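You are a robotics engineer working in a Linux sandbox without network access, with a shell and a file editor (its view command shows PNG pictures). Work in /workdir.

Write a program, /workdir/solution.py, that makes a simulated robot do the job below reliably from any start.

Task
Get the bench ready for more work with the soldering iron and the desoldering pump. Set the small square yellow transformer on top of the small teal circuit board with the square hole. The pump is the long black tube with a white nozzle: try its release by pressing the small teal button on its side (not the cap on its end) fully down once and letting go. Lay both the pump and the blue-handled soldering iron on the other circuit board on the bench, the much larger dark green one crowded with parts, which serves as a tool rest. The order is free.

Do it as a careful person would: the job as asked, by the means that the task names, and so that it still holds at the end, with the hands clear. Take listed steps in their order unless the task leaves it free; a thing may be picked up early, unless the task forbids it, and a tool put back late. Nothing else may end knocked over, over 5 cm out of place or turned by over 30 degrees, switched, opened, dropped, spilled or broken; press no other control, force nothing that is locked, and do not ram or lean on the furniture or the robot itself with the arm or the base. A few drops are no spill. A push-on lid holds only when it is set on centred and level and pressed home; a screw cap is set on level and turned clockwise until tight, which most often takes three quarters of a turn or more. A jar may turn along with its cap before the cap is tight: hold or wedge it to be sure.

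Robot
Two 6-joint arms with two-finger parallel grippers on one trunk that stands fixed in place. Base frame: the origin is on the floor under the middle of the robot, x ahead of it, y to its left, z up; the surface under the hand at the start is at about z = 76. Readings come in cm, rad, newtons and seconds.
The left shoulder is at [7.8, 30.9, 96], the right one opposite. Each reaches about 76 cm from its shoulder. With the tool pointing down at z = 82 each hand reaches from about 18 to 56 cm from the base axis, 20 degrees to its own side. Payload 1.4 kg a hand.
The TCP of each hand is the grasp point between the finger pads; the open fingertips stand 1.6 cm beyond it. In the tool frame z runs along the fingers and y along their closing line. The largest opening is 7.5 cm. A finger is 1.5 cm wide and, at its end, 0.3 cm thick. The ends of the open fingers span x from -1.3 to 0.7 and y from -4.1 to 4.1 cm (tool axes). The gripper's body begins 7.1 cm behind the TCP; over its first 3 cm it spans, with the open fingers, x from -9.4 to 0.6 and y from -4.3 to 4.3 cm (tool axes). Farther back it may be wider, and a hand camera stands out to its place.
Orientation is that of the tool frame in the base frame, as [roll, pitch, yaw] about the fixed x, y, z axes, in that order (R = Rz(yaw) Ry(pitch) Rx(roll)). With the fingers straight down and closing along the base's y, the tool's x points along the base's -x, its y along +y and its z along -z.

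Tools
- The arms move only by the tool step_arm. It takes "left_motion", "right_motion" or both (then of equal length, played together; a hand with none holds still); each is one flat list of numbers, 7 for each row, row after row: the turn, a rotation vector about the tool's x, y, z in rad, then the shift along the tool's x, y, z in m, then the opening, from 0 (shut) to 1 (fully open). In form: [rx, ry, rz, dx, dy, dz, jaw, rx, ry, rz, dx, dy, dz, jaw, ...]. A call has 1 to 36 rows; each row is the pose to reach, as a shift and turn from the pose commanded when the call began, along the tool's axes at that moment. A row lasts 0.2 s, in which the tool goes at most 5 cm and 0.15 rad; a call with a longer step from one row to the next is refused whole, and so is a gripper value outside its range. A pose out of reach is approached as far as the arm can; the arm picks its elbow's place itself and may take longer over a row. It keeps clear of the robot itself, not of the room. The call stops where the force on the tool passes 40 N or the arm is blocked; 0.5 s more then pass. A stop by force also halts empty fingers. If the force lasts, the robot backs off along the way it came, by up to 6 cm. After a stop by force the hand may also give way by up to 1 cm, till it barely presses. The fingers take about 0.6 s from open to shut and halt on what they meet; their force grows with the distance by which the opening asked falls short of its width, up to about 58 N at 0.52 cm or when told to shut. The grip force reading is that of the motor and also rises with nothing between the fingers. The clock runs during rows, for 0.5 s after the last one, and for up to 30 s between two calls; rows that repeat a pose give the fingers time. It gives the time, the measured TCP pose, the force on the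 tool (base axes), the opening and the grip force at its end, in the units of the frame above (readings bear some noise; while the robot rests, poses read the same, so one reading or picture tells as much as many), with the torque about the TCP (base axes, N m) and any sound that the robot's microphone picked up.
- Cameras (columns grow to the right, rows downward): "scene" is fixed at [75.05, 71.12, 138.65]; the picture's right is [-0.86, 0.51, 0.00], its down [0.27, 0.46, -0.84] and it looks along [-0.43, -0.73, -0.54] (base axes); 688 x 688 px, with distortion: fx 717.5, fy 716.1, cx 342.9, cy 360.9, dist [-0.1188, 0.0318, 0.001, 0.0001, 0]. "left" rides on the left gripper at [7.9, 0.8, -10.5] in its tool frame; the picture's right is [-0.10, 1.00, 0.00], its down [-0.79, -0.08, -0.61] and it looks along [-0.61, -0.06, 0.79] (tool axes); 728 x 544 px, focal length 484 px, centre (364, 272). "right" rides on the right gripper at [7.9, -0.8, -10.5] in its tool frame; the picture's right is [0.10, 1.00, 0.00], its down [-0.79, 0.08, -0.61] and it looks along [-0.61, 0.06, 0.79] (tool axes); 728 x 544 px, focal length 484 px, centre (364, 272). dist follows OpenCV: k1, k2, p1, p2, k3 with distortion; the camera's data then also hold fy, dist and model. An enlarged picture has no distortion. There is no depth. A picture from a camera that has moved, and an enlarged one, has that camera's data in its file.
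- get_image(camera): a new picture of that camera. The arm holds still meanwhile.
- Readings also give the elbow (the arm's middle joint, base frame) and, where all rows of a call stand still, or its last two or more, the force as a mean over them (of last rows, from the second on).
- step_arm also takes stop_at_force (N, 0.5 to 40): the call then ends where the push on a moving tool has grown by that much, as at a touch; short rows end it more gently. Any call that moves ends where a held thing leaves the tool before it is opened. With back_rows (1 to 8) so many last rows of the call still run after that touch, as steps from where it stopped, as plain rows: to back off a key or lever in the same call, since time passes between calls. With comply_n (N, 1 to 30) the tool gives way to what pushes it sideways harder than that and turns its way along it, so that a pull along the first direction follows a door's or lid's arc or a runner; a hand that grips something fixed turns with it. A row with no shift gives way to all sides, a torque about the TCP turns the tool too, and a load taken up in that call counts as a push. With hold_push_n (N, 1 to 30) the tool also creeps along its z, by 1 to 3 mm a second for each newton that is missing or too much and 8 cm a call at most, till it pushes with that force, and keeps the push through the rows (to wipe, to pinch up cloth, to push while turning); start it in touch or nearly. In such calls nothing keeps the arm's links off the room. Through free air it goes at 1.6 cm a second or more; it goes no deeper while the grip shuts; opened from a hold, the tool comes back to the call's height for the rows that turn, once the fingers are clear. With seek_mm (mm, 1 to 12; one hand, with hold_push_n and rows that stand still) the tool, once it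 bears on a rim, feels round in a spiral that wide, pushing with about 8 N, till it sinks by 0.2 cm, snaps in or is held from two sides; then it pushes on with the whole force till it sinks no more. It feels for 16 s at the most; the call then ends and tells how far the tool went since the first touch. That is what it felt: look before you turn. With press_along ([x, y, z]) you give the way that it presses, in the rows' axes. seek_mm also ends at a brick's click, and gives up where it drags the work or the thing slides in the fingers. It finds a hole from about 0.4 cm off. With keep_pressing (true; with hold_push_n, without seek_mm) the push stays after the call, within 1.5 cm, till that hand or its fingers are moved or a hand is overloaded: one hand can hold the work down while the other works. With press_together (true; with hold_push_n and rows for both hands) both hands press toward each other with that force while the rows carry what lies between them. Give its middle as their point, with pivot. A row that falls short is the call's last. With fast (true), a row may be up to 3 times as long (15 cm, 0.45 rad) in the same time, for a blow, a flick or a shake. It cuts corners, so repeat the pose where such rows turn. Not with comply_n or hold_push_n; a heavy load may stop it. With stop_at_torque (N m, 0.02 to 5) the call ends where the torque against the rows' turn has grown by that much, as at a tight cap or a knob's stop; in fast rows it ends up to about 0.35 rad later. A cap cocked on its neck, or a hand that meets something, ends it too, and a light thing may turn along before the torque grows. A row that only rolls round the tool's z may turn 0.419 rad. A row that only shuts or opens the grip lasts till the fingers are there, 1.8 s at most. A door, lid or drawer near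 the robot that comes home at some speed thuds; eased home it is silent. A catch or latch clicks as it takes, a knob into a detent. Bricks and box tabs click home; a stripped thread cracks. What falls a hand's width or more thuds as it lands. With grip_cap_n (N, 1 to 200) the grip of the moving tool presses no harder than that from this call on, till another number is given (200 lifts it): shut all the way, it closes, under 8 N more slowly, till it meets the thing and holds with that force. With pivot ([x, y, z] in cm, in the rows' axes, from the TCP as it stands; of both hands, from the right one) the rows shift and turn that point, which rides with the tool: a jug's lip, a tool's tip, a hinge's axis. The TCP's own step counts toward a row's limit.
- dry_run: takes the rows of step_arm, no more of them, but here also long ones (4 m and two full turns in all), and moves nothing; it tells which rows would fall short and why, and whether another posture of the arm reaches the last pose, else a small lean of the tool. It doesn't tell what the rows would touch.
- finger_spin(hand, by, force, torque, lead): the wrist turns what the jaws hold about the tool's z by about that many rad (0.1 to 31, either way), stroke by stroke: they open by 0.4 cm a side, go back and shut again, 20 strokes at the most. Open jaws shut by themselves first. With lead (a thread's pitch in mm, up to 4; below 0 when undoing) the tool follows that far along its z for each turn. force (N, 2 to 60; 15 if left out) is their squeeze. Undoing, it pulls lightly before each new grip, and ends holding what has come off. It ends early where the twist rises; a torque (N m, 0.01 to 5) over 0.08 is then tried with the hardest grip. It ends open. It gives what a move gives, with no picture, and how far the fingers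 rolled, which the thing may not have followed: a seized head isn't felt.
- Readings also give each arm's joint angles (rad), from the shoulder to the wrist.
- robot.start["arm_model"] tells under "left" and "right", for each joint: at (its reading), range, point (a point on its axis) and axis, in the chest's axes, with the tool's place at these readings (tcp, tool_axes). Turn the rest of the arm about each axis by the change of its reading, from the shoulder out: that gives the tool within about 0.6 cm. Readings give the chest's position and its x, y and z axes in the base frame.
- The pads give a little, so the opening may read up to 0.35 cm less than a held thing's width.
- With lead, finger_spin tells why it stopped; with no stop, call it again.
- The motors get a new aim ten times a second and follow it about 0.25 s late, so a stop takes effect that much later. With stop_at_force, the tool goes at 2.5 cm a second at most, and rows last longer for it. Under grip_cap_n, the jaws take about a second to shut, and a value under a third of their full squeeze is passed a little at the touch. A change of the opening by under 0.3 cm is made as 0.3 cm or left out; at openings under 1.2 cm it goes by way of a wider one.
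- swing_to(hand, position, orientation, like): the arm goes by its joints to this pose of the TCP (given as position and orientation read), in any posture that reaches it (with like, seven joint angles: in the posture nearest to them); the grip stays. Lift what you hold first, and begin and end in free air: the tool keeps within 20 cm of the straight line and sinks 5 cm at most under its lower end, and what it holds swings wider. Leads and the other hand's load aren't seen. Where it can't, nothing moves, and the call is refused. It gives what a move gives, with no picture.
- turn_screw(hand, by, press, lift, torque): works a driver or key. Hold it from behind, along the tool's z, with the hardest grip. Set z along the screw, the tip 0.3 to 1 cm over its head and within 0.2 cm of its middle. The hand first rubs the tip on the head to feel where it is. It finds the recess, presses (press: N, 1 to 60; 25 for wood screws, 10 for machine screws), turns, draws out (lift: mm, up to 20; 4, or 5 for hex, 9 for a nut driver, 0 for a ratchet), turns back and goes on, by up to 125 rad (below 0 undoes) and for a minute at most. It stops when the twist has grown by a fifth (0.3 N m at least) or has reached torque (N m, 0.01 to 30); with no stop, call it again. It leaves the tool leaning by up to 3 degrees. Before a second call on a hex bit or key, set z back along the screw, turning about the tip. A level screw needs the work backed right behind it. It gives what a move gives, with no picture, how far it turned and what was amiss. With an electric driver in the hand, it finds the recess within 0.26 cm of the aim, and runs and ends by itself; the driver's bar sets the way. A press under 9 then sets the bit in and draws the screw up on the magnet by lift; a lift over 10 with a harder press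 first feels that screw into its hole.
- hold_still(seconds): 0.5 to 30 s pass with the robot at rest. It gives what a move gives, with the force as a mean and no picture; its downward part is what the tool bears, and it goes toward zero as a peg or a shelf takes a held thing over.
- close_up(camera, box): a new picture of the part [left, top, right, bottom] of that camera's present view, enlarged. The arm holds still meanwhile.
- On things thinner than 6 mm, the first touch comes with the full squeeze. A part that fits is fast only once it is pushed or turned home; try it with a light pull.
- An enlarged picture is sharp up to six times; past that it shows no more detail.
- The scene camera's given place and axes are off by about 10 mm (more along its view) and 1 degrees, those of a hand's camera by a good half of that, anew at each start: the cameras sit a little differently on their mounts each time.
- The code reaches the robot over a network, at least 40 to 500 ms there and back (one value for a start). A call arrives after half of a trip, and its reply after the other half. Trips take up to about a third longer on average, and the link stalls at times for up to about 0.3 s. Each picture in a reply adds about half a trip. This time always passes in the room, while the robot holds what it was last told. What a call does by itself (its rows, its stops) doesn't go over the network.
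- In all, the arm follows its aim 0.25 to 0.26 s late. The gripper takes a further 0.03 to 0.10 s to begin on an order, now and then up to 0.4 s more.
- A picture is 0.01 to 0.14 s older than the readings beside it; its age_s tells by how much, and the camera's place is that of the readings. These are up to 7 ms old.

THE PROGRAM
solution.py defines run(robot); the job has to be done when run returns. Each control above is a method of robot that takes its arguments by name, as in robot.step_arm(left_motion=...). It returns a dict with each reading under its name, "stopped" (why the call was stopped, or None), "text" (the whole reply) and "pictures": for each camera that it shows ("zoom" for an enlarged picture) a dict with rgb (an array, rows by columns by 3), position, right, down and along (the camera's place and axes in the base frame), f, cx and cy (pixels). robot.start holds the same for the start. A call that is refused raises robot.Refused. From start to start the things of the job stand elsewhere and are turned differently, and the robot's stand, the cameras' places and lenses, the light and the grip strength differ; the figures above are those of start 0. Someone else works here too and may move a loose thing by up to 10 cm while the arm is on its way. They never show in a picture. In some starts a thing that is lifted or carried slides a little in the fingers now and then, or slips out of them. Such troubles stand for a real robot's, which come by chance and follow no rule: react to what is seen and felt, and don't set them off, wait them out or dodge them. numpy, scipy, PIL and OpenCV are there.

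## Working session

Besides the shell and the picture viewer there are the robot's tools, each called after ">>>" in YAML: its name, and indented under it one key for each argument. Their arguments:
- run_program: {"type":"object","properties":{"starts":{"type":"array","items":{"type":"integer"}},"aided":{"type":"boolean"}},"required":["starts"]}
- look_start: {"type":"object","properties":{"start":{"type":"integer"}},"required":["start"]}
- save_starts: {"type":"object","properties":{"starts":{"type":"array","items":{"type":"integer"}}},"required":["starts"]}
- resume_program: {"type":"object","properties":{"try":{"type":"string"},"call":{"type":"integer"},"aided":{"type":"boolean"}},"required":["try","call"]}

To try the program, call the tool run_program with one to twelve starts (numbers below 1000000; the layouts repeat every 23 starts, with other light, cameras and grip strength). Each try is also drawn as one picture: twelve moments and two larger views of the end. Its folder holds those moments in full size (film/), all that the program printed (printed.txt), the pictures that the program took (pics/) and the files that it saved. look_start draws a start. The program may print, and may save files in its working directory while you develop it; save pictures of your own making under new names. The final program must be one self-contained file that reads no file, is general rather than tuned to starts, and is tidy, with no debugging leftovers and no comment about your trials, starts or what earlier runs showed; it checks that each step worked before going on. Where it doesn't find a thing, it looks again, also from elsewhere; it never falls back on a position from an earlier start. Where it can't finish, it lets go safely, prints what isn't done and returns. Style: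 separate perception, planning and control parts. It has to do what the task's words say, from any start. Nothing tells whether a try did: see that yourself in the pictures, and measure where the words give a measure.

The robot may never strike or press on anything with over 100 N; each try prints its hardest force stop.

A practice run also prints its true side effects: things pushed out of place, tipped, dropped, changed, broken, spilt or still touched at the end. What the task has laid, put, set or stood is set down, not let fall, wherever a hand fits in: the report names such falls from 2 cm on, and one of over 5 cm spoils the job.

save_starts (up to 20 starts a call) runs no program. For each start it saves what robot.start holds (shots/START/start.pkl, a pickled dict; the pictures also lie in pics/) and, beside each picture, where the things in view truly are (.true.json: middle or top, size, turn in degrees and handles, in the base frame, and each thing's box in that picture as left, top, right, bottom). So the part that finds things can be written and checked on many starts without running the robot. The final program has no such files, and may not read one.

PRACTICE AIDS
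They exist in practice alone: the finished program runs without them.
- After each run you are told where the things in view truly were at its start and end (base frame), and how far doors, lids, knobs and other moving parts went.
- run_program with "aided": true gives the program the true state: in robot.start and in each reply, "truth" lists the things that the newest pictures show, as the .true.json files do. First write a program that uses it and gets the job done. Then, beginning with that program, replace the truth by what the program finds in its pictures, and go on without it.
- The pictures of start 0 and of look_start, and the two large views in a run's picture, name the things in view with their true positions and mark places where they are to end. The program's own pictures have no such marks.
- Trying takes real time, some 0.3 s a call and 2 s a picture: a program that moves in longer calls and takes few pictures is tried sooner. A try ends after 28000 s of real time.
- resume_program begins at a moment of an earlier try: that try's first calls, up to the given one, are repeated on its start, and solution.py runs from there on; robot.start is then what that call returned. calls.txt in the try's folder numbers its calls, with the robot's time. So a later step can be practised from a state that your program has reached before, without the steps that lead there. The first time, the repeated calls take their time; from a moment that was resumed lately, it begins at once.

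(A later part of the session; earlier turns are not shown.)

View /workdir/dev/m.png

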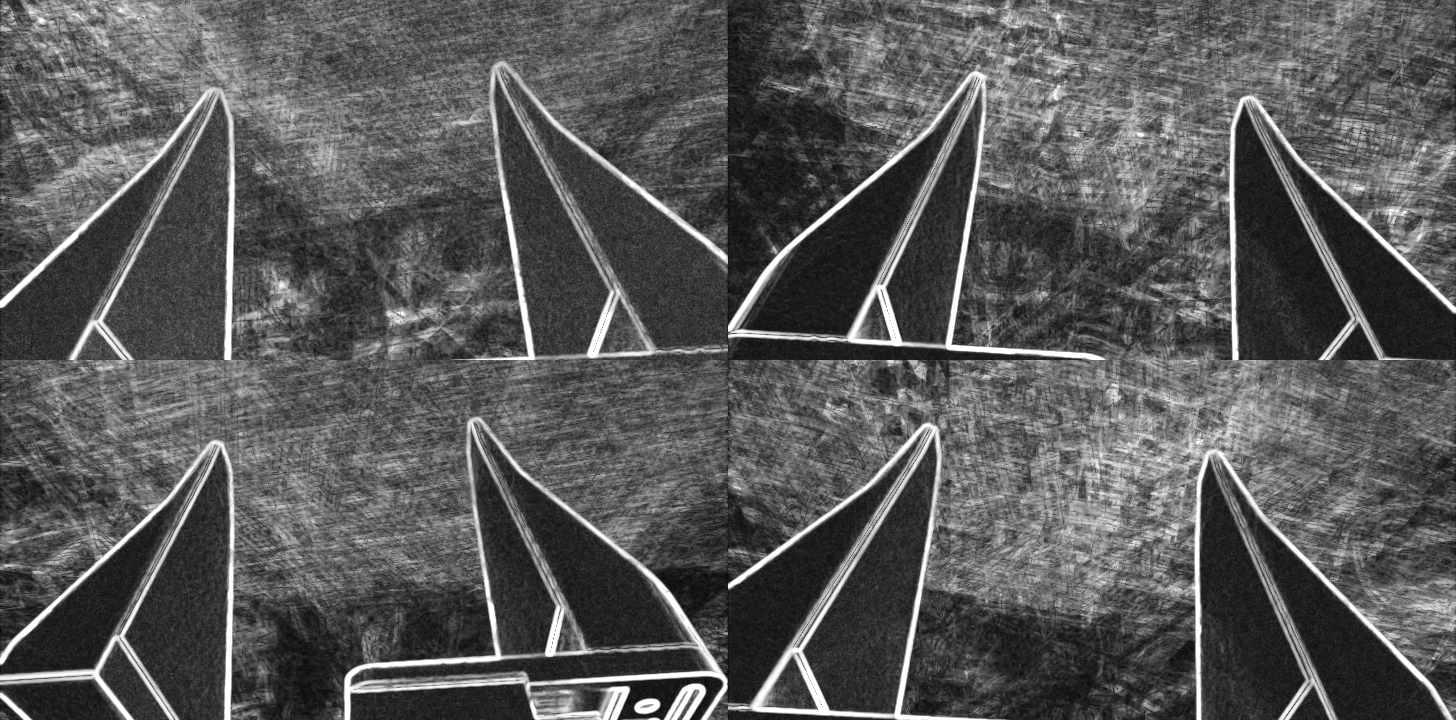

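```bash
cd /workdir && cat > dev/fing.py <<'E'
from lib0 import *
from scipy.optimize import least_squares
from scipy.ndimage import map_coordinates
import glob
D=[]
for run in sorted(glob.glob('../runs/00[45]_*')):
  L=pickle.load(open(run+'/log.pkl','rb'))
  for h in ('left','right'):
    G=[]
    for l in L:
        if l['cam']!=h: continue
        a=np.log(cv2.GaussianBlur(l['pic']['rgb'].astype(np.float32),(0,0),1.2)+10)
        g=np.sqrt((cv2.Sobel(a,-1,1,0)**2+cv2.Sobel(a,-1,0,1)**2).sum(2)); G.append(g/(g+0.3)); ll=l
    s=ll['state']; Rm=Rot.from_euler('xyz',s[h+'_orientation']).as_matrix(); p=ll['pic']
    E=np.percentile(G,30,axis=0).astype(np.float32); E=cv2.GaussianBlur(E,(0,0),1.5)-cv2.GaussianBlur(E,(0,0),6)
    D.append((run[-7:]+h,Rm.T@(p['position']-s[h+'_position']),Rm.T@np.array([p['right'],p['down'],p['along']]).T,E))
def proj(P,d,m):
    q=(P-d[1]-m[:3])@(cv2.Rodrigues(np.radians(m[3:]))[0]@d[2]); return q[:,:2]/q[:,2:]*483.8+[363.5,271.5]
d=[d for d in D if d[0].endswith('start2right')][0]
def bp(u,v,ax,val):
    r=d[2]@np.array([(u-363.5)/483.8,(v-271.5)/483.8,1]); return (d[1]+r*(val-d[1][ax])/r[ax])*[1,-1,1]
V=np.array([bp(251,212,1,-3.8),bp(257,220,1,-3.75),bp(257,245,1,-3.75),bp(228,440,1,-3.75),bp(245,215,0,0.4),bp(202,272,0,0.4),bp(90,364,0,0.4),bp(153,426,1,-3.75),bp(165,464,1,-3.75),bp(245,232,1,-3.85),bp(158,410,1,-3.85)])
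print(V)
edges=[(0,1,4),(1,2,8),(2,3,30),(0,4,4),(4,5,16),(5,6,24),(7,8,10),(9,10,16)]
def samp(V):
    A=np.concatenate([V[a]+(V[b]-V[a])*((np.arange(n)+.5)/n)[:,None] for a,b,n in edges]); T=np.concatenate([np.tile(V[b]-V[a],(n,1)) for a,b,n in edges])
    return np.r_[A,A*[1,-1,1]],np.r_[T,T*[1,-1,1]]
M=np.zeros((len(D),6)); P,T=samp(V)
g=np.arange(-1.4,1.41,0.1)
G=np.array(np.meshgrid(g,g,g)).reshape(3,-1).T
for k,d in enumerate(D):
    E=cv2.GaussianBlur(np.maximum(d[3],0),(0,0),3)
    q=(P[None]-d[1]-G[:,None])@d[2]; uv=(q[...,:2]/q[...,2:]*483.8+[364,272]).astype(int)
    M[k,:3]=G[E[uv[...,1].clip(0,543),uv[...,0].clip(0,727)].mean(1).argmax()]
V0=V.copy(); sig=np.full(V.shape,1.0); sig[[0,1,2,3,7,8,9,10],1]=0.01; sig[[4,5,6],0]=0.05; sig[[7,8,9,10],1]=0.1
for it,rad in enumerate((12,10,7,5,4,4,4)):
    P,T=samp(V); obs=[]
    for k,d in enumerate(D):
        u=proj(P,d,M[k]); t=proj(P+T*.01,d,M[k])-u; n=t[:,::-1]*[1,-1]/np.linalg.norm(t,axis=1)[:,None]
        o=np.arange(-rad,rad+.1,.25); S=u[:,None]+n[:,None]*o[None,:,None]
        v=map_coordinates(d[3],[S[...,1],S[...,0]],order=1); obs.append((u+n*o[v.argmax(1)][:,None],n,v.max(1)>0.05))
    def res(x):
        Vv=x[:V.size].reshape(-1,3); Mm=x[V.size:].reshape(-1,6); P,_=samp(Vv)
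        return np.concatenate([((proj(P,d,m)-o[0])*o[1]).sum(1)*o[2] for d,m,o in zip(D,Mm,obs)]+[(Mm/[.4,.4,.4,.4,.4,.4]).ravel(),((Vv-V0)/sig).ravel()])
    s=least_squares(res,np.r_[V.ravel(),M.ravel()],loss='soft_l1',max_nfev=8); V=s.x[:V.size].reshape(-1,3); M=s.x[V.size:].reshape(-1,6)
    print(it,np.median(abs(s.fun)))
print(V); 
for d,m in zip(D,M): print(d[0],d[1],m)
print(M.mean(0),M.std(0))
E
cd dev && time python3 fing.py
```

```text
[[-1.35  3.8   4.51]
 [-2.16  3.75  5.29]
 [-3.18  3.75  5.08]
 [-6.69  3.75 -1.22]
 [ 0.4   3.35  1.49]
 [ 0.4   3.86 -1.24]
 [ 0.4   5.17 -4.27]
 [-0.05  3.75 -5.23]
 [-1.4   3.75 -5.19]
 [-1.61  3.85  3.59]
 [-0.25  3.85 -4.75]]
0 0.656448498522759
1 0.5384528195570324
2 0.3899410715421228
3 0.2653441661372824
4 0.21364584685528937
5 0.17696792551055474
6 0.18254775375814522
[[-0.67  3.8   3.66]
 [-1.39  3.74  3.69]
 [-2.15  3.74  3.41]
 [-1.29  3.83  4.19]
 [ 0.35  3.58  2.04]
 [ 0.39  4.05 -0.75]
 [ 0.48  3.71  0.32]
 [-0.42  3.74 -6.09]
 [-2.8   4.16 -5.68]
 [-0.07  3.58 -0.31]
 [-0.08  4.14 -9.16]]
_start1left [  7.92   0.82 -10.57] [-0.05 -1.46 -1.19 -0.31 -0.04 -1.72]
_start1right [  7.89  -0.67 -10.5 ] [ 0.61 -1.05 -0.12 -0.05  0.55  1.25]
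start11left [  7.91   0.84 -10.54] [-0.64 -0.01  0.35 -0.22  0.95 -0.33]
start11right [  7.89  -0.67 -10.53] [ 0.12  0.54  0.07  0.31 -0.62  0.35]
_start5left [  7.97   0.83 -10.57] [-0.05  0.21  0.1   0.43  0.09 -0.7 ]
_start5right [  7.93  -0.66 -10.5 ] [ 0.35  0.32  0.44 -0.36  0.01  1.02]
start10left [  7.93   0.83 -10.55] [ 0.55 -0.83 -0.98  0.27 -0.41 -4.46]
start10right [  7.91  -0.67 -10.49] [ 0.84 -0.81  0.15 -1.09 -0.14  0.95]
start16left [  7.93   0.82 -10.59] [-0.96  0.18  0.09  0.46  1.31 -1.46]
start16right [  7.9   -0.66 -10.49] [ 0.29  1.42  0.18  0.32 -0.91  0.24]
start18left [  7.91   0.83 -10.59] [ 0.45 -0.14  0.14  0.1   0.16  0.47]
start18right [  7.93  -0.63 -10.51] [-0.36  0.14  1.17  1.09  0.61 -0.16]
_start2left [  7.95   0.83 -10.59] [ 0.08  0.78  0.71  0.48 -0.46 -2.2 ]
_start2right [  7.91  -0.68 -10.48] [-0.16  0.1   0.25  0.73  0.32  1.39]
start24left [  7.93   0.84 -10.56] [ 1.02  1.11 -0.37  1.72 -1.37 -2.92]
start24right [  7.66  -0.62 -10.16] [-0.26  0.1   0.58  0.86  1.55  0.2 ]
_start3left [  7.92   0.8  -10.56] [ 0.17 -1.45 -0.73 -0.08 -0.06 -1.43]
_start3right [  7.89  -0.64 -10.51] [ 1.22  1.51 -1.39 -0.56  0.5   2.53]
_start4left [  7.93   0.84 -10.58] [ 0.24  0.05 -0.02  0.67 -0.04 -0.68]
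_start4right [  7.94  -0.66 -10.54] [-0.29 -0.35  0.51 -0.56  0.52  2.06]
_start8left [  7.93   0.84 -10.59] [ 0.83 -1.4  -1.14  0.02 -0.78 -1.86]
_start8right [  7.91  -0.67 -10.52] [ 1.13 -1.01 -0.25 -0.95 -0.13  1.32]
[ 0.23 -0.09 -0.07  0.15  0.07 -0.28] [0.56 0.86 0.65 0.65 0.69 1.67]
real	0m33.178s
user	0m39.180s
sys	0m2.986s
```

```bash
cd /workdir/dev && python3 - <<'E'
s=open('fing.py').read()
a=s.index("def bp("); b=s.index("print(V)\nedges")
s=s[:a]+'''UV=np.array([[251,212],[153,426],[202,272],[257,245],[519,237],[628,460],[572,301],[505,268]])
def r0(x):
    Q=x[6:].reshape(-1,3); return np.r_[(proj(np.r_[Q*[1,-1,1],Q],d,x[:6])-UV).ravel(),x[:6]/.4,(Q[0,2]-1.6)*50,(Q[0,1]-3.85)*50,(Q[3,1]-3.75)*20]
x=least_squares(r0,np.r_[np.zeros(6),[0,3.8,1.6,0,3.8,-5,0,4.5,-1,-1,3.8,1]]).x; m0=x[:6]; Q=x[6:].reshape(-1,3); print(m0,Q)
def bp(u,v,ax,val):
    r=cv2.Rodrigues(np.radians(m0[3:]))[0]@d[2]@np.array([(u-363.5)/483.8,(v-271.5)/483.8,1]); c=d[1]+m0[:3]; return (c+r*(val-c[ax])/r[ax])*[1,-1,1]
yb=-Q[1,1]; xo=Q[2,0]
V=np.array([Q[0],bp(257,220,2,1.6),Q[3],bp(228,440,1,yb),bp(245,215,2,1.5),Q[2],bp(90,364,0,xo),Q[1],bp(165,464,1,yb),bp(243,232,0,Q[0,0]),bp(160,410,0,Q[1,0])])
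'''+s[b:]
s=s.replace("sig[[0,1,2,3,7,8,9,10],1]=0.01; sig[[4,5,6],0]=0.05; sig[[7,8,9,10],1]=0.1","sig[:]=0.2; sig[0,2]=0.002; sig[2,1]=0.002; V0[0,2]=1.6; V0[2,1]=3.75")
open('fing.py','w').write(s)
E
python3 fing.py
```

```text
[-0.   -0.59  0.31  0.74  0.04 -0.09] [[ 0.62  3.85  1.6 ]
 [ 0.45  4.19 -5.3 ]
 [ 0.67  4.44 -1.26]
 [-0.48  3.74  1.55]]
[[ 0.62  3.85  1.6 ]
 [ 0.38  3.71  1.6 ]
 [-0.48  3.74  1.55]
 [-5.57  4.19 -1.65]
 [ 0.57  4.01  1.5 ]
 [ 0.67  4.44 -1.26]
 [ 0.67  5.66 -4.24]
 [ 0.45  4.19 -5.3 ]
 [-0.8   4.19 -5.25]
 [ 0.62  3.88  0.58]
 [ 0.45  4.19 -4.96]]
0 0.46191616049523493
1 0.30534510799841275
2 0.26549320116814273
3 0.2714654062912694
4 0.26920797359903004
5 0.26995919567611926
6 0.26872748903532473
[[ 0.52  3.89  1.6 ]
 [ 0.25  3.8   1.73]
 [-0.8   3.75  1.45]
 [-4.32  3.92 -2.56]
 [ 0.53  4.08  1.54]
 [ 0.55  4.53 -1.17]
 [ 0.58  5.76 -4.2 ]
 [ 0.47  4.08 -5.48]
 [-0.72  4.12 -5.43]
 [ 0.5   3.78  0.59]
 [ 0.53  4.1  -4.91]]
_start1left [  7.92   0.82 -10.57] [-0.82 -0.27  0.3  -0.49  0.09 -0.21]
_start1right [  7.89  -0.67 -10.5 ] [ 0.36 -0.53  0.06 -0.48 -0.19 -0.21]
start11left [  7.91   0.84 -10.54] [ 0.55  0.14 -1.08 -0.43 -0.06  0.13]
start11right [  7.89  -0.67 -10.53] [ 0.11 -0.18 -0.33 -0.44 -0.05 -0.13]
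_start5left [  7.97   0.83 -10.57] [-0.41 -0.45  0.13  0.07  0.5   0.43]
_start5right [  7.93  -0.66 -10.5 ] [ 0.36 -0.31  0.21 -0.44  0.48  0.25]
start10left [  7.93   0.83 -10.55] [-0.16  0.53  0.34  0.03 -0.04 -0.55]
start10right [  7.91  -0.67 -10.49] [ 0.3   0.04  0.23 -0.45  0.18  0.03]
start16left [  7.93   0.82 -10.59] [-0.02  0.42 -0.47 -0.54 -0.05  0.01]
start16right [  7.9   -0.66 -10.49] [-0.3   0.41  0.62 -0.06 -0.2  -0.31]
start18left [  7.91   0.83 -10.59] [ 0.26 -0.76  0.2   0.02  0.07  0.93]
start18right [  7.93  -0.63 -10.51] [ 1.06 -0.07 -0.81  0.39 -0.39 -0.36]
_start2left [  7.95   0.83 -10.59] [-0.51  0.22  0.86  0.27 -0.42  0.58]
_start2right [  7.91  -0.68 -10.48] [ 0.1  -0.49  0.28  0.92 -0.5   0.31]
start24left [  7.93   0.84 -10.56] [-0.13  0.18 -0.25  0.13  0.25 -0.08]
start24right [  7.66  -0.62 -10.16] [ 1.09 -0.2  -1.45 -0.03  0.76 -0.27]
_start3left [  7.92   0.8  -10.56] [-0.7  -0.13  0.71 -0.02  0.26  0.48]
_start3right [  7.89  -0.64 -10.51] [ 0.52  0.24  0.1   0.21  0.03 -0.12]
_start4left [  7.93   0.84 -10.58] [-0.03 -0.69 -0.01  0.38  0.25 -0.41]
_start4right [  7.94  -0.66 -10.54] [ 0.47 -0.79 -0.27 -0.05  0.41  0.12]
_start8left [  7.93   0.84 -10.59] [-0.09 -0.01  0.38  0.1  -0.53  0.64]
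_start8right [  7.91  -0.67 -10.52] [ 0.57 -0.23 -0.11 -0.53  0.02  0.01]
[ 0.12 -0.13 -0.02 -0.06  0.04  0.06] [0.49 0.38 0.55 0.37 0.33 0.37]
```

```bash
mkdir -p /workdir/src && cd /workdir/src && cat > 10_head.py <<'E'
"""Tidies a soldering bench with two arms.

The hand cameras first calibrate the arms against the bench top. Then the iron is laid on the
green board, the pump's release is squeezed by one hand while the other holds the tube, the pump
is laid beside the iron, and the transformer is set on the teal board. Every step is looked at
again before the next one. Lengths are in cm, angles in rad, poses are 4 x 4 matrices.
"""
import itertools
from dataclasses import dataclass, replace
from functools import cached_property

import cv2
import numpy as np
from scipy.ndimage import map_coordinates
from scipy.optimize import least_squares
from scipy.spatial.transform import Rotation

HANDS = ("left", "right")
SIDE = {"left": 1, "right": -1}
OTHER = {"left": "right", "right": "left"}
DEG = np.pi / 180
UP = np.array([0.0, 0.0, 1.0])
BENCH_Z = 76.0
FULL_OPENING = 7.5
FINGER_REACH = 1.6


class StepFailed(Exception):
    """A step did not work as planned; it may be tried again."""


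# ----------------------------------------------------------------------------------------------
# Geometry and kinematics
# ----------------------------------------------------------------------------------------------

def turn(rotvec):
    return cv2.Rodrigues(np.asarray(rotvec, float))[0]


def turn_vector(rotation):
    return Rotation.from_matrix(rotation).as_rotvec()


def pose_of(position=(0, 0, 0), rotation=np.eye(3)):
    pose = np.eye(4)
    pose[:3, :3], pose[:3, 3] = rotation, position
    return pose


def inverse(pose):
    return pose_of(-pose[:3, :3].T @ pose[:3, 3], pose[:3, :3].T)


def moved(pose, shift):
    """The pose shifted along the base's axes."""
    return pose_of(pose[:3, 3] + shift, pose[:3, :3])


def transform(pose, points):
    return np.asarray(points, float) @ pose[:3, :3].T + pose[:3, 3]


def between(a, b, share):
    rotvec = turn_vector(a[:3, :3].T @ b[:3, :3])
    return pose_of(a[:3, 3] + share * (b[:3, 3] - a[:3, 3]), a[:3, :3] @ turn(share * rotvec))


def separation(a, b):
    """Distance and angle between two poses."""
    return norm(a[:3, 3] - b[:3, 3]), norm(turn_vector(a[:3, :3].T @ b[:3, :3]))


def norm(vectors):
    return np.linalg.norm(vectors, axis=-1)


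def unit(vectors):
    return vectors / (norm(vectors)[..., None] + 1e-12)


def heading(yaw):
    return np.array([np.cos(yaw), np.sin(yaw), 0.0])


def yaw_of(vector):
    return np.arctan2(vector[1], vector[0])


def wrap(angle, period=2 * np.pi):
    return (angle + period / 2) % period - period / 2


def tool_pose(position, yaw=0.0, pitch=0.0, roll=0.0):
    """Fingers down and camera facing `yaw`; they lean ahead by `pitch` and left by `roll`."""
    rotation = turn([0, 0, yaw]) @ turn([roll, 0, 0]) @ turn([0, -pitch, 0])
    return pose_of(position, rotation @ np.diag([-1.0, 1.0, -1.0]))


class ArmModel:
    """One arm's kinematics, with the errors of its readings and of its camera's mount."""

    JOINTS = [0, 1, 3, 4, 5, 6]
    LINK_WEIGHTS = np.array([0.0, 10.0, 9.0, 5.0, 0.0, 10.0])
    LIMIT_MARGIN = 0.05
    ELBOW_RANGE = (0.3, 2.75)

    def __init__(self, start, hand):
        model = start["arm_model"][hand]
        chest = pose_of(start["chest position"], np.array(start["chest axes"]).T)
        self.home = np.array(model["at"])[self.JOINTS]
        self.points = transform(chest, model["point"])[self.JOINTS]
        self.axes = unit(np.array(model["axis"])[self.JOINTS] @ chest[:3, :3].T)
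        self.tool = chest @ pose_of(model["tcp"], np.array(model["tool_axes"]).T)
        self.tool[:3, :3] = turn(turn_vector(self.tool[:3, :3]))
        limits = np.array(model["range"])[self.JOINTS] + [self.LIMIT_MARGIN, -self.LIMIT_MARGIN]
        limits[2] = self.ELBOW_RANGE
        self.low, self.high = limits.T
        self.offsets = np.zeros(6)
        self.softness = np.zeros(6)
        self.mount_error = np.eye(4)

    def chain(self, angles):
        """The tool's pose, and a point on each joint's axis and its direction."""
        rotation, shift, points, axes = np.eye(3), np.zeros(3), [], []
        for point, axis, change in zip(self.points, self.axes, angles - self.home):
            points.append(rotation @ point + shift)
            axes.append(rotation @ axis)
            rotation = rotation @ turn(axis * change)
            shift = points[-1] - rotation @ point
        return pose_of(shift, rotation) @ self.tool, np.array(points), np.array(axes)

    def gravity_torques(self, angles):
        tool, points, axes = self.chain(angles)
        middles = (points + np.vstack([points[1:], points[5] + 6 * tool[:3, 2]])) / 2
        levers = [self.LINK_WEIGHTS[j:] @ (middles[j:] - points[j]) / 100 for j in range(6)]
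        return np.sum(np.cross(levers, -UP) * axes, axis=1)

    def angle_errors(self, angles):
        return self.offsets + self.softness * self.gravity_torques(angles)

    def read_pose(self, angles):
        return self.chain(angles)[0]

    def true_pose(self, angles):
        return self.chain(angles + self.angle_errors(angles))[0]

    def bearing(self, position):
        """The direction from the shoulder to a place."""
        return yaw_of(position - self.points[0])

    def solve(self, pose, seed=None):
        """The joint readings at which the tool truly has this pose, or None."""
        angles = self.home.copy() if seed is None else seed.copy()
        if seed is None:
            angles[0] += self.axes[0, 2] * (self.bearing(pose[:3, 3]) - self.bearing(self.points[3]))
        last = np.inf
        for step in range(40):
            if step % 3 == 0:
                errors = self.angle_errors(angles)
            tool, points, axes = self.chain(angles + errors)
            miss = np.r_[(pose[:3, 3] - tool[:3, 3]) / 20, turn_vector(pose[:3, :3] @ tool[:3, :3].T)]
            if norm(miss) < 5e-4:
                if step % 3 == 0:
                    return angles
            elif step > 8 and norm(miss) > 0.97 * last:
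                return None
            last = max(norm(miss), 0.01) if norm(miss) < 5e-4 or step % 3 == 2 else norm(miss)
            jacobian = np.vstack([np.cross(axes, tool[:3, 3] - points).T / 20, axes.T])
            change = np.linalg.solve(jacobian.T @ jacobian + 1e-3 * np.eye(6), jacobian.T @ miss)
            angles = np.clip(angles + change / max(1.0, abs(change).max() / 0.5), self.low, self.high)
        return None

    def slack(self, angles):
        """How far the nearest joint is from its end."""
        return min((angles - self.low).min(), (self.high - angles).min())


E
cat > 20_camera.py <<'E'
# ----------------------------------------------------------------------------------------------
# Perception: pictures and calibration
# ----------------------------------------------------------------------------------------------

# Edges of a fully open finger in the tool frame, with the number of samples on each.
FINGER_EDGES = [
    ((0.52, 3.89, 1.60), (0.25, 3.80, 1.73), 4), ((0.25, 3.80, 1.73), (-0.80, 3.75, 1.45), 8),
    ((-0.80, 3.75, 1.45), (-4.32, 3.92, -2.56), 30), ((0.52, 3.89, 1.60), (0.53, 4.08, 1.54), 4),
    ((0.53, 4.08, 1.54), (0.55, 4.53, -1.17), 16), ((0.55, 4.53, -1.17), (0.58, 5.76, -4.20), 24),
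    ((0.47, 4.08, -5.48), (-0.72, 4.12, -5.43), 10), ((0.50, 3.78, 0.59), (0.53, 4.10, -4.91), 16),
]
FINGER_HULL = np.array([(0.6, 3.7, 1.7), (0.6, 4.1, 1.7), (-0.9, 3.7, 1.6), (0.6, 6.2, -4.8),
                        (0.6, 6.3, -7.0), (0.6, 4.0, -7.0), (-7.5, 4.0, -6.0), (-7.5, 5.0, -6.0)])
PALM_HULL = np.array(list(itertools.product((0.8, -9.4), (-7.0, 7.0), (-6.0, -9.0))))
MIRROR = np.array([1.0, -1.0, 1.0])


def disc(radius):
    size = 2 * int(round(radius)) + 1
    return cv2.getStructuringElement(cv2.MORPH_ELLIPSE, (size, size))


def sample(image, pixels, outside=0.0):
    return map_coordinates(image, [pixels[..., 1], pixels[..., 0]], order=1, cval=outside)


class View:
    """A hand camera's picture, placed in the base frame by the arm's calibration."""

    def __init__(self, picture, hand, model, angles, opening):
        self.rgb = np.ascontiguousarray(picture["rgb"])
        self.hand, self.model, self.angles, self.opening = hand, model, angles, opening
        self.focal = picture["f"]
        self.centre = np.array([picture["cx"], picture["cy"]]) - 0.5
        axes = np.array([picture["right"], picture["down"], picture["along"]]).T
        read_camera = pose_of(picture["position"], turn(turn_vector(axes)))
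        self.read_mount = inverse(model.read_pose(angles)) @ read_camera
        self.place()

    def place(self):
        self.mount = self.read_mount @ self.model.mount_error
        self.tool = self.model.true_pose(self.angles)
        self.camera = self.tool @ self.mount
        self.eye = self.camera[:3, 3]

    def project(self, points, camera=None):
        local = transform(inverse(self.camera if camera is None else camera), points)
        return local[..., :2] / np.maximum(local[..., 2:], 0.1) * self.focal + self.centre

    def local_rays(self, pixels):
        flat = (np.asarray(pixels, float) - self.centre) / self.focal
        return np.concatenate([flat, np.ones_like(flat[..., :1])], axis=-1)

    def on_level(self, pixels, z):
        """Where the pixels' rays meet the level z."""
        rays = self.local_rays(pixels) @ self.camera[:3, :3].T
        return self.eye + rays * (z - self.eye[2]) / np.minimum(rays[..., 2:], -1e-3)

    def from_above(self, image, corner, size, scale, z):
        """The image laid on the level z; rows run along x and columns along y from `corner`."""
        lens = np.array([[self.focal, 0, self.centre[0]], [0, self.focal, self.centre[1]], [0, 0, 1]])
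        grid = np.column_stack([[0, 1 / scale, 0], [1 / scale, 0, 0], np.r_[corner[:2], z] - self.eye])
        warp = lens @ self.camera[:3, :3].T @ grid
        rows, columns = int(size[0] * scale), int(size[1] * scale)
        flat = cv2.warpPerspective(image, warp, (columns, rows), flags=cv2.WARP_INVERSE_MAP | cv2.INTER_LINEAR)
        depth = warp[2, 0] * np.arange(columns) + warp[2, 1] * np.arange(rows)[:, None] + warp[2, 2]
        flat[depth < 2] = 0
        return flat

    @cached_property
    def free(self):
        """1 where the hand itself does not fill the picture."""
        mask = np.ones(self.rgb.shape[:2], np.uint8)
        finger = FINGER_HULL - [0, (FULL_OPENING - self.opening) / 2, 0]
        for hull in (finger, finger * MIRROR, PALM_HULL):
            cv2.fillConvexPoly(mask, cv2.convexHull(self.project(hull, self.mount).astype(np.int32)), 0)
        return cv2.erode(mask, disc(2))


def small_pose(values):
    return pose_of(values[:3], turn(values[3:] * DEG))


class FingerFit:
    """Finds the open fingers as the edges that all of a hand's pictures have in common."""

    def __init__(self, views):
        self.view = views[0]
        points = np.vstack([np.linspace(a, b, 2 * n + 1)[1::2] for a, b, n in FINGER_EDGES])
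        tangents = np.vstack([[np.subtract(b, a)] * n for a, b, n in FINGER_EDGES])
        self.points, tangents = np.vstack([points, points * MIRROR]), np.vstack([tangents, tangents * MIRROR])
        edges = np.percentile([self.edge_strength(view) for view in views], 30, axis=0).astype(np.float32)
        ridges = cv2.GaussianBlur(edges, (0, 0), 1.5) - cv2.GaussianBlur(edges, (0, 0), 6)
        wide = cv2.GaussianBlur(np.maximum(ridges, 0), (0, 0), 4)
        local = transform(inverse(self.view.read_mount), self.points[::2])
        shifts = np.array(list(itertools.product(np.arange(-2.1, 2.11, 0.15), repeat=3)))
        scores = sample(wide, self.view.project(local - shifts[:, None], np.eye(4))).mean(axis=1)
        self.error = np.r_[shifts[scores.argmax()], 0, 0, 0]
        for reach in (10, 7, 5, 4):
            mount = self.view.read_mount @ small_pose(self.error)
            pixels = self.view.project(self.points, mount)
            self.normals = unit(self.view.project(self.points + 0.01 * tangents, mount) - pixels)[:, ::-1] * [1, -1]
            steps = np.arange(-reach, reach + 0.1, 0.25)
            profile = sample(ridges, pixels[:, None] + self.normals[:, None] * steps[:, None])
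            self.found = pixels + self.normals * steps[profile.argmax(axis=1), None]
            self.seen = profile.max(axis=1) > 0.05
            self.error = least_squares(self.misses, self.error, loss="soft_l1").x

    @staticmethod
    def edge_strength(view):
        image = np.log(cv2.GaussianBlur(view.rgb.astype(np.float32), (0, 0), 1.2) + 10)
        slope = np.sqrt((cv2.Sobel(image, -1, 1, 0) ** 2 + cv2.Sobel(image, -1, 0, 1) ** 2).sum(axis=2))
        return slope / (slope + 0.3)

    def misses(self, error):
        pixels = self.view.project(self.points, self.view.read_mount @ small_pose(error))
        return np.r_[np.sum((pixels - self.found) * self.normals, axis=1) * self.seen, error / 0.45]


def bench_features(view):
    """Features of the picture laid flat: pixels, descriptors, places, and which are off the boards."""
    scale, span = 14, 60
    corner = view.eye + 20 * view.camera[:3, 2] - span / 2

    def flat(image):
        return view.from_above(image, corner, (span, span), scale, BENCH_Z)

    grey = cv2.createCLAHE(3, (6, 6)).apply(cv2.cvtColor(view.rgb, cv2.COLOR_RGB2GRAY))
    mask = cv2.erode(flat(view.free), disc(7))
    keys, descriptors = cv2.SIFT_create(1500, contrastThreshold=0.02).detectAndCompute(flat(grey), mask)
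    if len(keys) < 20:
        return None
    places = np.array([[corner[0] + k.pt[1] / scale, corner[1] + k.pt[0] / scale, BENCH_Z] for k in keys])
    pixels = view.project(places)
    smooth = cv2.GaussianBlur(view.rgb.astype(np.float32), (0, 0), 3)
    green = cv2.dilate((smooth[..., 1] > 1.15 * smooth[..., 0]).astype(np.uint8), disc(25))
    return pixels, descriptors, places[:, :2], sample(green, pixels) == 0


def match_views(views):
    """For features seen twice: both views' numbers, both rays, and whether it lies on the bench."""
    features, matcher, found = [bench_features(view) for view in views], cv2.BFMatcher(), []
    for i, j in itertools.combinations([n for n, f in enumerate(features) if f], 2):
        (pixels_i, marks_i, places_i, bare), (pixels_j, marks_j, places_j, _) = features[i], features[j]
        pairs = [(m.queryIdx, m.trainIdx) for m, second in matcher.knnMatch(marks_i, marks_j, k=2)
                 if m.distance < 0.78 * second.distance and norm(places_i[m.queryIdx] - places_j[m.trainIdx]) < 12]
        if len(pairs) < 12:
            continue
        a, b = np.array(pairs).T
        inliers = cv2.findHomography(places_i[a], places_j[b], cv2.RANSAC, 0.8)[1]
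        kept = np.flatnonzero(inliers)
        if len(kept) < 10:
            continue
        for group in (kept[bare[a[kept]]], kept[~bare[a[kept]]]):
            found += [(i, j, views[i].local_rays(pixels_i[a[k]]), views[j].local_rays(pixels_j[b[k]]), bare[a[k]])
                      for k in group[::len(group) // 30 + 1]]
    return [np.array(column) for column in zip(*found)]


def calibrate(models, views):
    """Fits joint offsets, sag and camera mounts so that all views agree on the bench top."""
    fingers = {hand: FingerFit([view for view in views if view.hand == hand]) for hand in HANDS}
    for view in views:
        view.model.mount_error = small_pose(fingers[view.hand].error)
        view.place()
    matches = match_views(views)
    if not matches or len(matches[0]) < 100:
        raise StepFailed("the hand cameras see too little of the bench")
    first, second, rays_first, rays_second, bare = matches
    torques = [view.model.gravity_torques(view.angles) for view in views]
    usual = np.array([0, 0, 0, 0, 0, 0, 0.04, 0.08, 0.7])
    spread = np.array([1.5, 0.8, 0.8, 3.0, 2.0, 3.0, 0.04, 0.06, 0.3])
    play = np.array([0, 0, 0, 0, 0.25 * DEG, 0])

    def adopt(values):
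        for hand, own in zip(HANDS, values[:30].reshape(2, 15)):
            models[hand].offsets = own[:6] * DEG
            models[hand].softness = np.array([0, own[6], own[7], own[8], own[8], 0]) * DEG
            models[hand].mount_error = small_pose(own[9:])

    def on_bench(cameras, rays):
        slopes = np.einsum("nij,nj->ni", cameras[:, :3, :3], rays)
        slopes = slopes[:, :2] / np.maximum(-slopes[:, 2:], 0.1)
        heights = cameras[:, 2, 3] - BENCH_Z
        return cameras[:, :2, 3] + slopes * heights[:, None], slopes, heights * (1 + norm(slopes) ** 2) ** 0.75

    def misses(values, tolerance):
        adopt(values)
        cameras = np.array([
            v.model.read_pose(v.angles + v.model.offsets + v.model.softness * torque + play * own)
            @ v.read_mount @ v.model.mount_error for v, torque, own in zip(views, torques, values[30:])])
        a, slope_a, range_a = on_bench(cameras[first], rays_first)
        b, slope_b, range_b = on_bench(cameras[second], rays_second)
        gap = (a - b) * (views[0].focal / np.hypot(range_a, range_b))[:, None]
        parallax = unit(slope_a - slope_b)
        pixels = np.r_[gap[:, 0] * parallax[:, 1] - gap[:, 1] * parallax[:, 0], np.sum(gap * parallax, axis=1)[bare]]
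        parts = [0.7 * np.sign(pixels) * np.sqrt(np.log1p((pixels / tolerance) ** 2)), values[30:]]
        for hand, own in zip(HANDS, values[:30].reshape(2, 15)):
            parts += [(own[:9] - usual) / spread, np.arcsinh(fingers[hand].misses(own[9:]))]
        return np.concatenate(parts)

    values = np.r_[usual, fingers["left"].error, usual, fingers["right"].error, np.zeros(len(views))]
    for tolerance in (15.0, 3.0, 0.7):
        values = least_squares(misses, values, args=(tolerance,), max_nfev=10, ftol=1e-4).x
    adopt(values)
    for view in views:
        view.place()


E
cd ../dev && cat > common.py <<'E'
import glob,pickle,sys,time,os
_src=''.join(open(f).read() for f in sorted(glob.glob('/workdir/src/[0-9]*.py')))
open('/workdir/dev/_sol.py','w').write(_src)
from _sol import *
import _sol
np.set_printoptions(precision=2, suppress=True, linewidth=200)
def load_old(run,cal=True):
    st=pickle.load(open(run+'/start.pkl','rb')); L=[l for l in pickle.load(open(run+'/log.pkl','rb')) if l['cam']!='scene']
    M={h:ArmModel(st,h) for h in HANDS}
    if cal:
        for h,v in pickle.load(open(run+'/cal.pkl','rb')).items(): M[h].offsets,M[h].softness,M[h].mount_error=v
    V=[View(l['pic'],l['cam'],M[l['cam']],np.array(l['state'][l['cam']+'_joint angles'])[ArmModel.JOINTS],l['state'][l['cam']+'_width']) for l in L]
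    T={}
    for l in L: T.update({x['name']:x for x in l['truth']})
    return M,V,T
E
cat > cal.py <<'E'
from common import *
for run in sys.argv[1:]:
    M,V,T=load_old(run,False); t=time.time()
    calibrate(M,V)
    pickle.dump({h:(m.offsets,m.softness,m.mount_error) for h,m in M.items()},open(run+'/cal.pkl','wb'))
    print(run,len(V),round(time.time()-t,1))
    for h,m in M.items():
        out=[]
        for name,key in (('pump release button','handles'),('pump plunger','handles')):
            p=np.array(T[name][key][0]); A=np.zeros((3,3)); b=np.zeros(3); n=0
            for v in V:
                if v.hand!=h: continue
                u=v.project(p); 
                if sample(cv2.erode(v.free,disc(20),borderValue=0),u[None])[0]<1: continue
                a=v.rgb.astype(int); mk=((a[...,1]-a[...,0]>45)).astype(np.uint8)
                k,lab,st,c=cv2.connectedComponentsWithStats(mk); i=1+np.argmin(norm(c[1:]-u))
                if norm(c[i]-u)>25: continue
                r=unit(v.camera[:3,:3]@v.local_rays(c[i])); P=np.eye(3)-np.outer(r,r); A+=P; b+=P@v.eye; n+=1
            out.append((n,np.linalg.solve(A,b)-p) if n>2 else None)
        print('  ',h,m.offsets/DEG,m.softness[1:4]/DEG,m.mount_error[:3,3],out)
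E
(OMP_NUM_THREADS=1 OPENBLAS_NUM_THREADS=1 python3 cal.py ../runs/005_start{2,3,4,8} > a.txt & sleep 2; OMP_NUM_THREADS=1 OPENBLAS_NUM_THREADS=1 python3 cal.py ../runs/005_start{10,16,18,24} > b.txt; wait; cat a.txt b.txt)
```

```text
../runs/005_start2 18 11.0
   left [-0.14 -1.57  0.85 -0.3   0.42  0.98] [0.1  0.01 0.97] [ 0.25 -0.16  0.98] [None, None]
   right [ 0.78 -1.55  1.24 -2.23  0.26  1.13] [0.09 0.03 0.55] [-0.55 -0.38  0.14] [None, None]
../runs/005_start3 18 13.5
   left [-1.43 -2.33  1.59  2.61 -0.24  2.07] [0.17 0.07 0.73] [-0.06  0.13  1.02] [None, None]
   right [ 1.32 -2.17  1.53 -0.7  -0.84  1.35] [0.14 0.01 0.4 ] [ 0.34 -0.4  -0.22] [None, None]
../runs/005_start4 18 14.1
   left [-0.94 -2.03  1.29  0.31 -2.91 -1.95] [0.12 0.04 0.87] [-0.62  0.06  0.07] [(3, array([-0.72, -0.01, -0.23])), (4, array([-0.72, -0.43, -0.14]))]
   right [ 0.67 -2.18  1.94 -0.61  1.13  2.5 ] [ 0.11 -0.01  0.65] [-0.62 -0.31 -0.59] [None, None]
../runs/005_start8 18 13.2
   left [-0.81 -1.87  1.3   0.81  0.63  0.59] [0.1  0.03 0.77] [ 0.02 -0.21  0.32] [(4, array([-0.52,  0.94, -0.26])), (4, array([-0.62,  0.64, -0.13]))]
   right [ 2.64 -1.07  1.18 -2.09  3.25 -1.16] [ 0.03 -0.09  0.8 ] [-0.2  -0.45 -0.44] [None, None]
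../runs/005_start10 18 13.3
   left [-0.74 -2.4   1.77  1.15  2.28  1.26] [0.15 0.01 0.66] [ 0.56 -0.12  0.39] [None, None]
   right [ 1.72 -3.11  2.24 -3.28 -1.3   1.75] [0.15 0.03 0.44] [ 0.08 -0.43  0.08] [None, None]
../runs/005_start16 18 13.5
   left [ 1.41 -2.01  1.62 -1.42 -0.74 -0.53] [ 0.12 -0.05  0.74] [ 0.44  0.25 -0.42] [None, None]
   right [-0.52 -2.05  1.96  0.66  1.31 -2.86] [0.1  0.05 0.53] [ 0.36 -0.16  0.71] [(3, array([-0.3 , -0.9 , -0.23])), None]
../runs/005_start18 18 13.0
   left [ 1.48 -2.35  1.74 -4.58 -0.75  2.58] [ 0.12 -0.13  0.69] [-0.85 -0.22  0.04] [None, None]
   right [-1.45 -2.82  2.08 -2.23 -0.07  0.23] [0.14 0.07 0.36] [ 0.08 -0.41 -1.32] [None, None]
../runs/005_start24 18 14.1
   left [-2.2  -1.74  1.25  1.6   0.28 -1.71] [0.15 0.02 0.62] [ 0.18  0.14 -0.11] [None, None]
   right [ 2.28 -1.95  1.25 -4.15 -1.47  3.43] [ 0.14 -0.01  0.39] [-0.07 -0.07 -1.87] [None, None]
```

```bash
cd /workdir/dev && cat > t.py <<'E'
from common import *
out=[]
for s in (8,16):
    M,V,T=load_old(f'../runs/005_start{s}')
    corner=np.array([20,-45.]); size=(52,85); sc=16
    I=np.array([v.from_above(v.rgb,corner,size,sc,76.1) for v in V]).astype(np.float32)
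    W=np.array([v.from_above(v.free,corner,size,sc,76.1) for v in V]).astype(np.float32)
    gx,gy=np.meshgrid(np.arange(I.shape[1])/sc+corner[0],np.arange(I.shape[2])/sc+corner[1],indexing='ij')
    for w,v in zip(W,V): w*=1/(1+(np.hypot(gx-v.eye[0],gy-v.eye[1])/(v.eye[2]-76))**2)**3
    im=((I*W[...,None]).sum(0)/(W.sum(0)[...,None]+1e-6)).astype(np.uint8)
    for n in ('wide green scrap board','small transformer','power circuit board'):
        t=T[n]; P=transform(pose_of(t['centre'],turn([0,0,t['yaw']*DEG])),np.array([[1,1,0],[1,-1,0],[-1,-1,0],[-1,1,0]])*t['size']/2)
        cv2.polylines(im,[((P[:,:2]-corner)[:,::-1]*sc).astype(np.int32)],True,(255,0,0))
    out.append(im)
cv2.imwrite('m.jpg',np.vstack(out)[...,::-1])
E
python3 t.py
```

```text
(no output)
```

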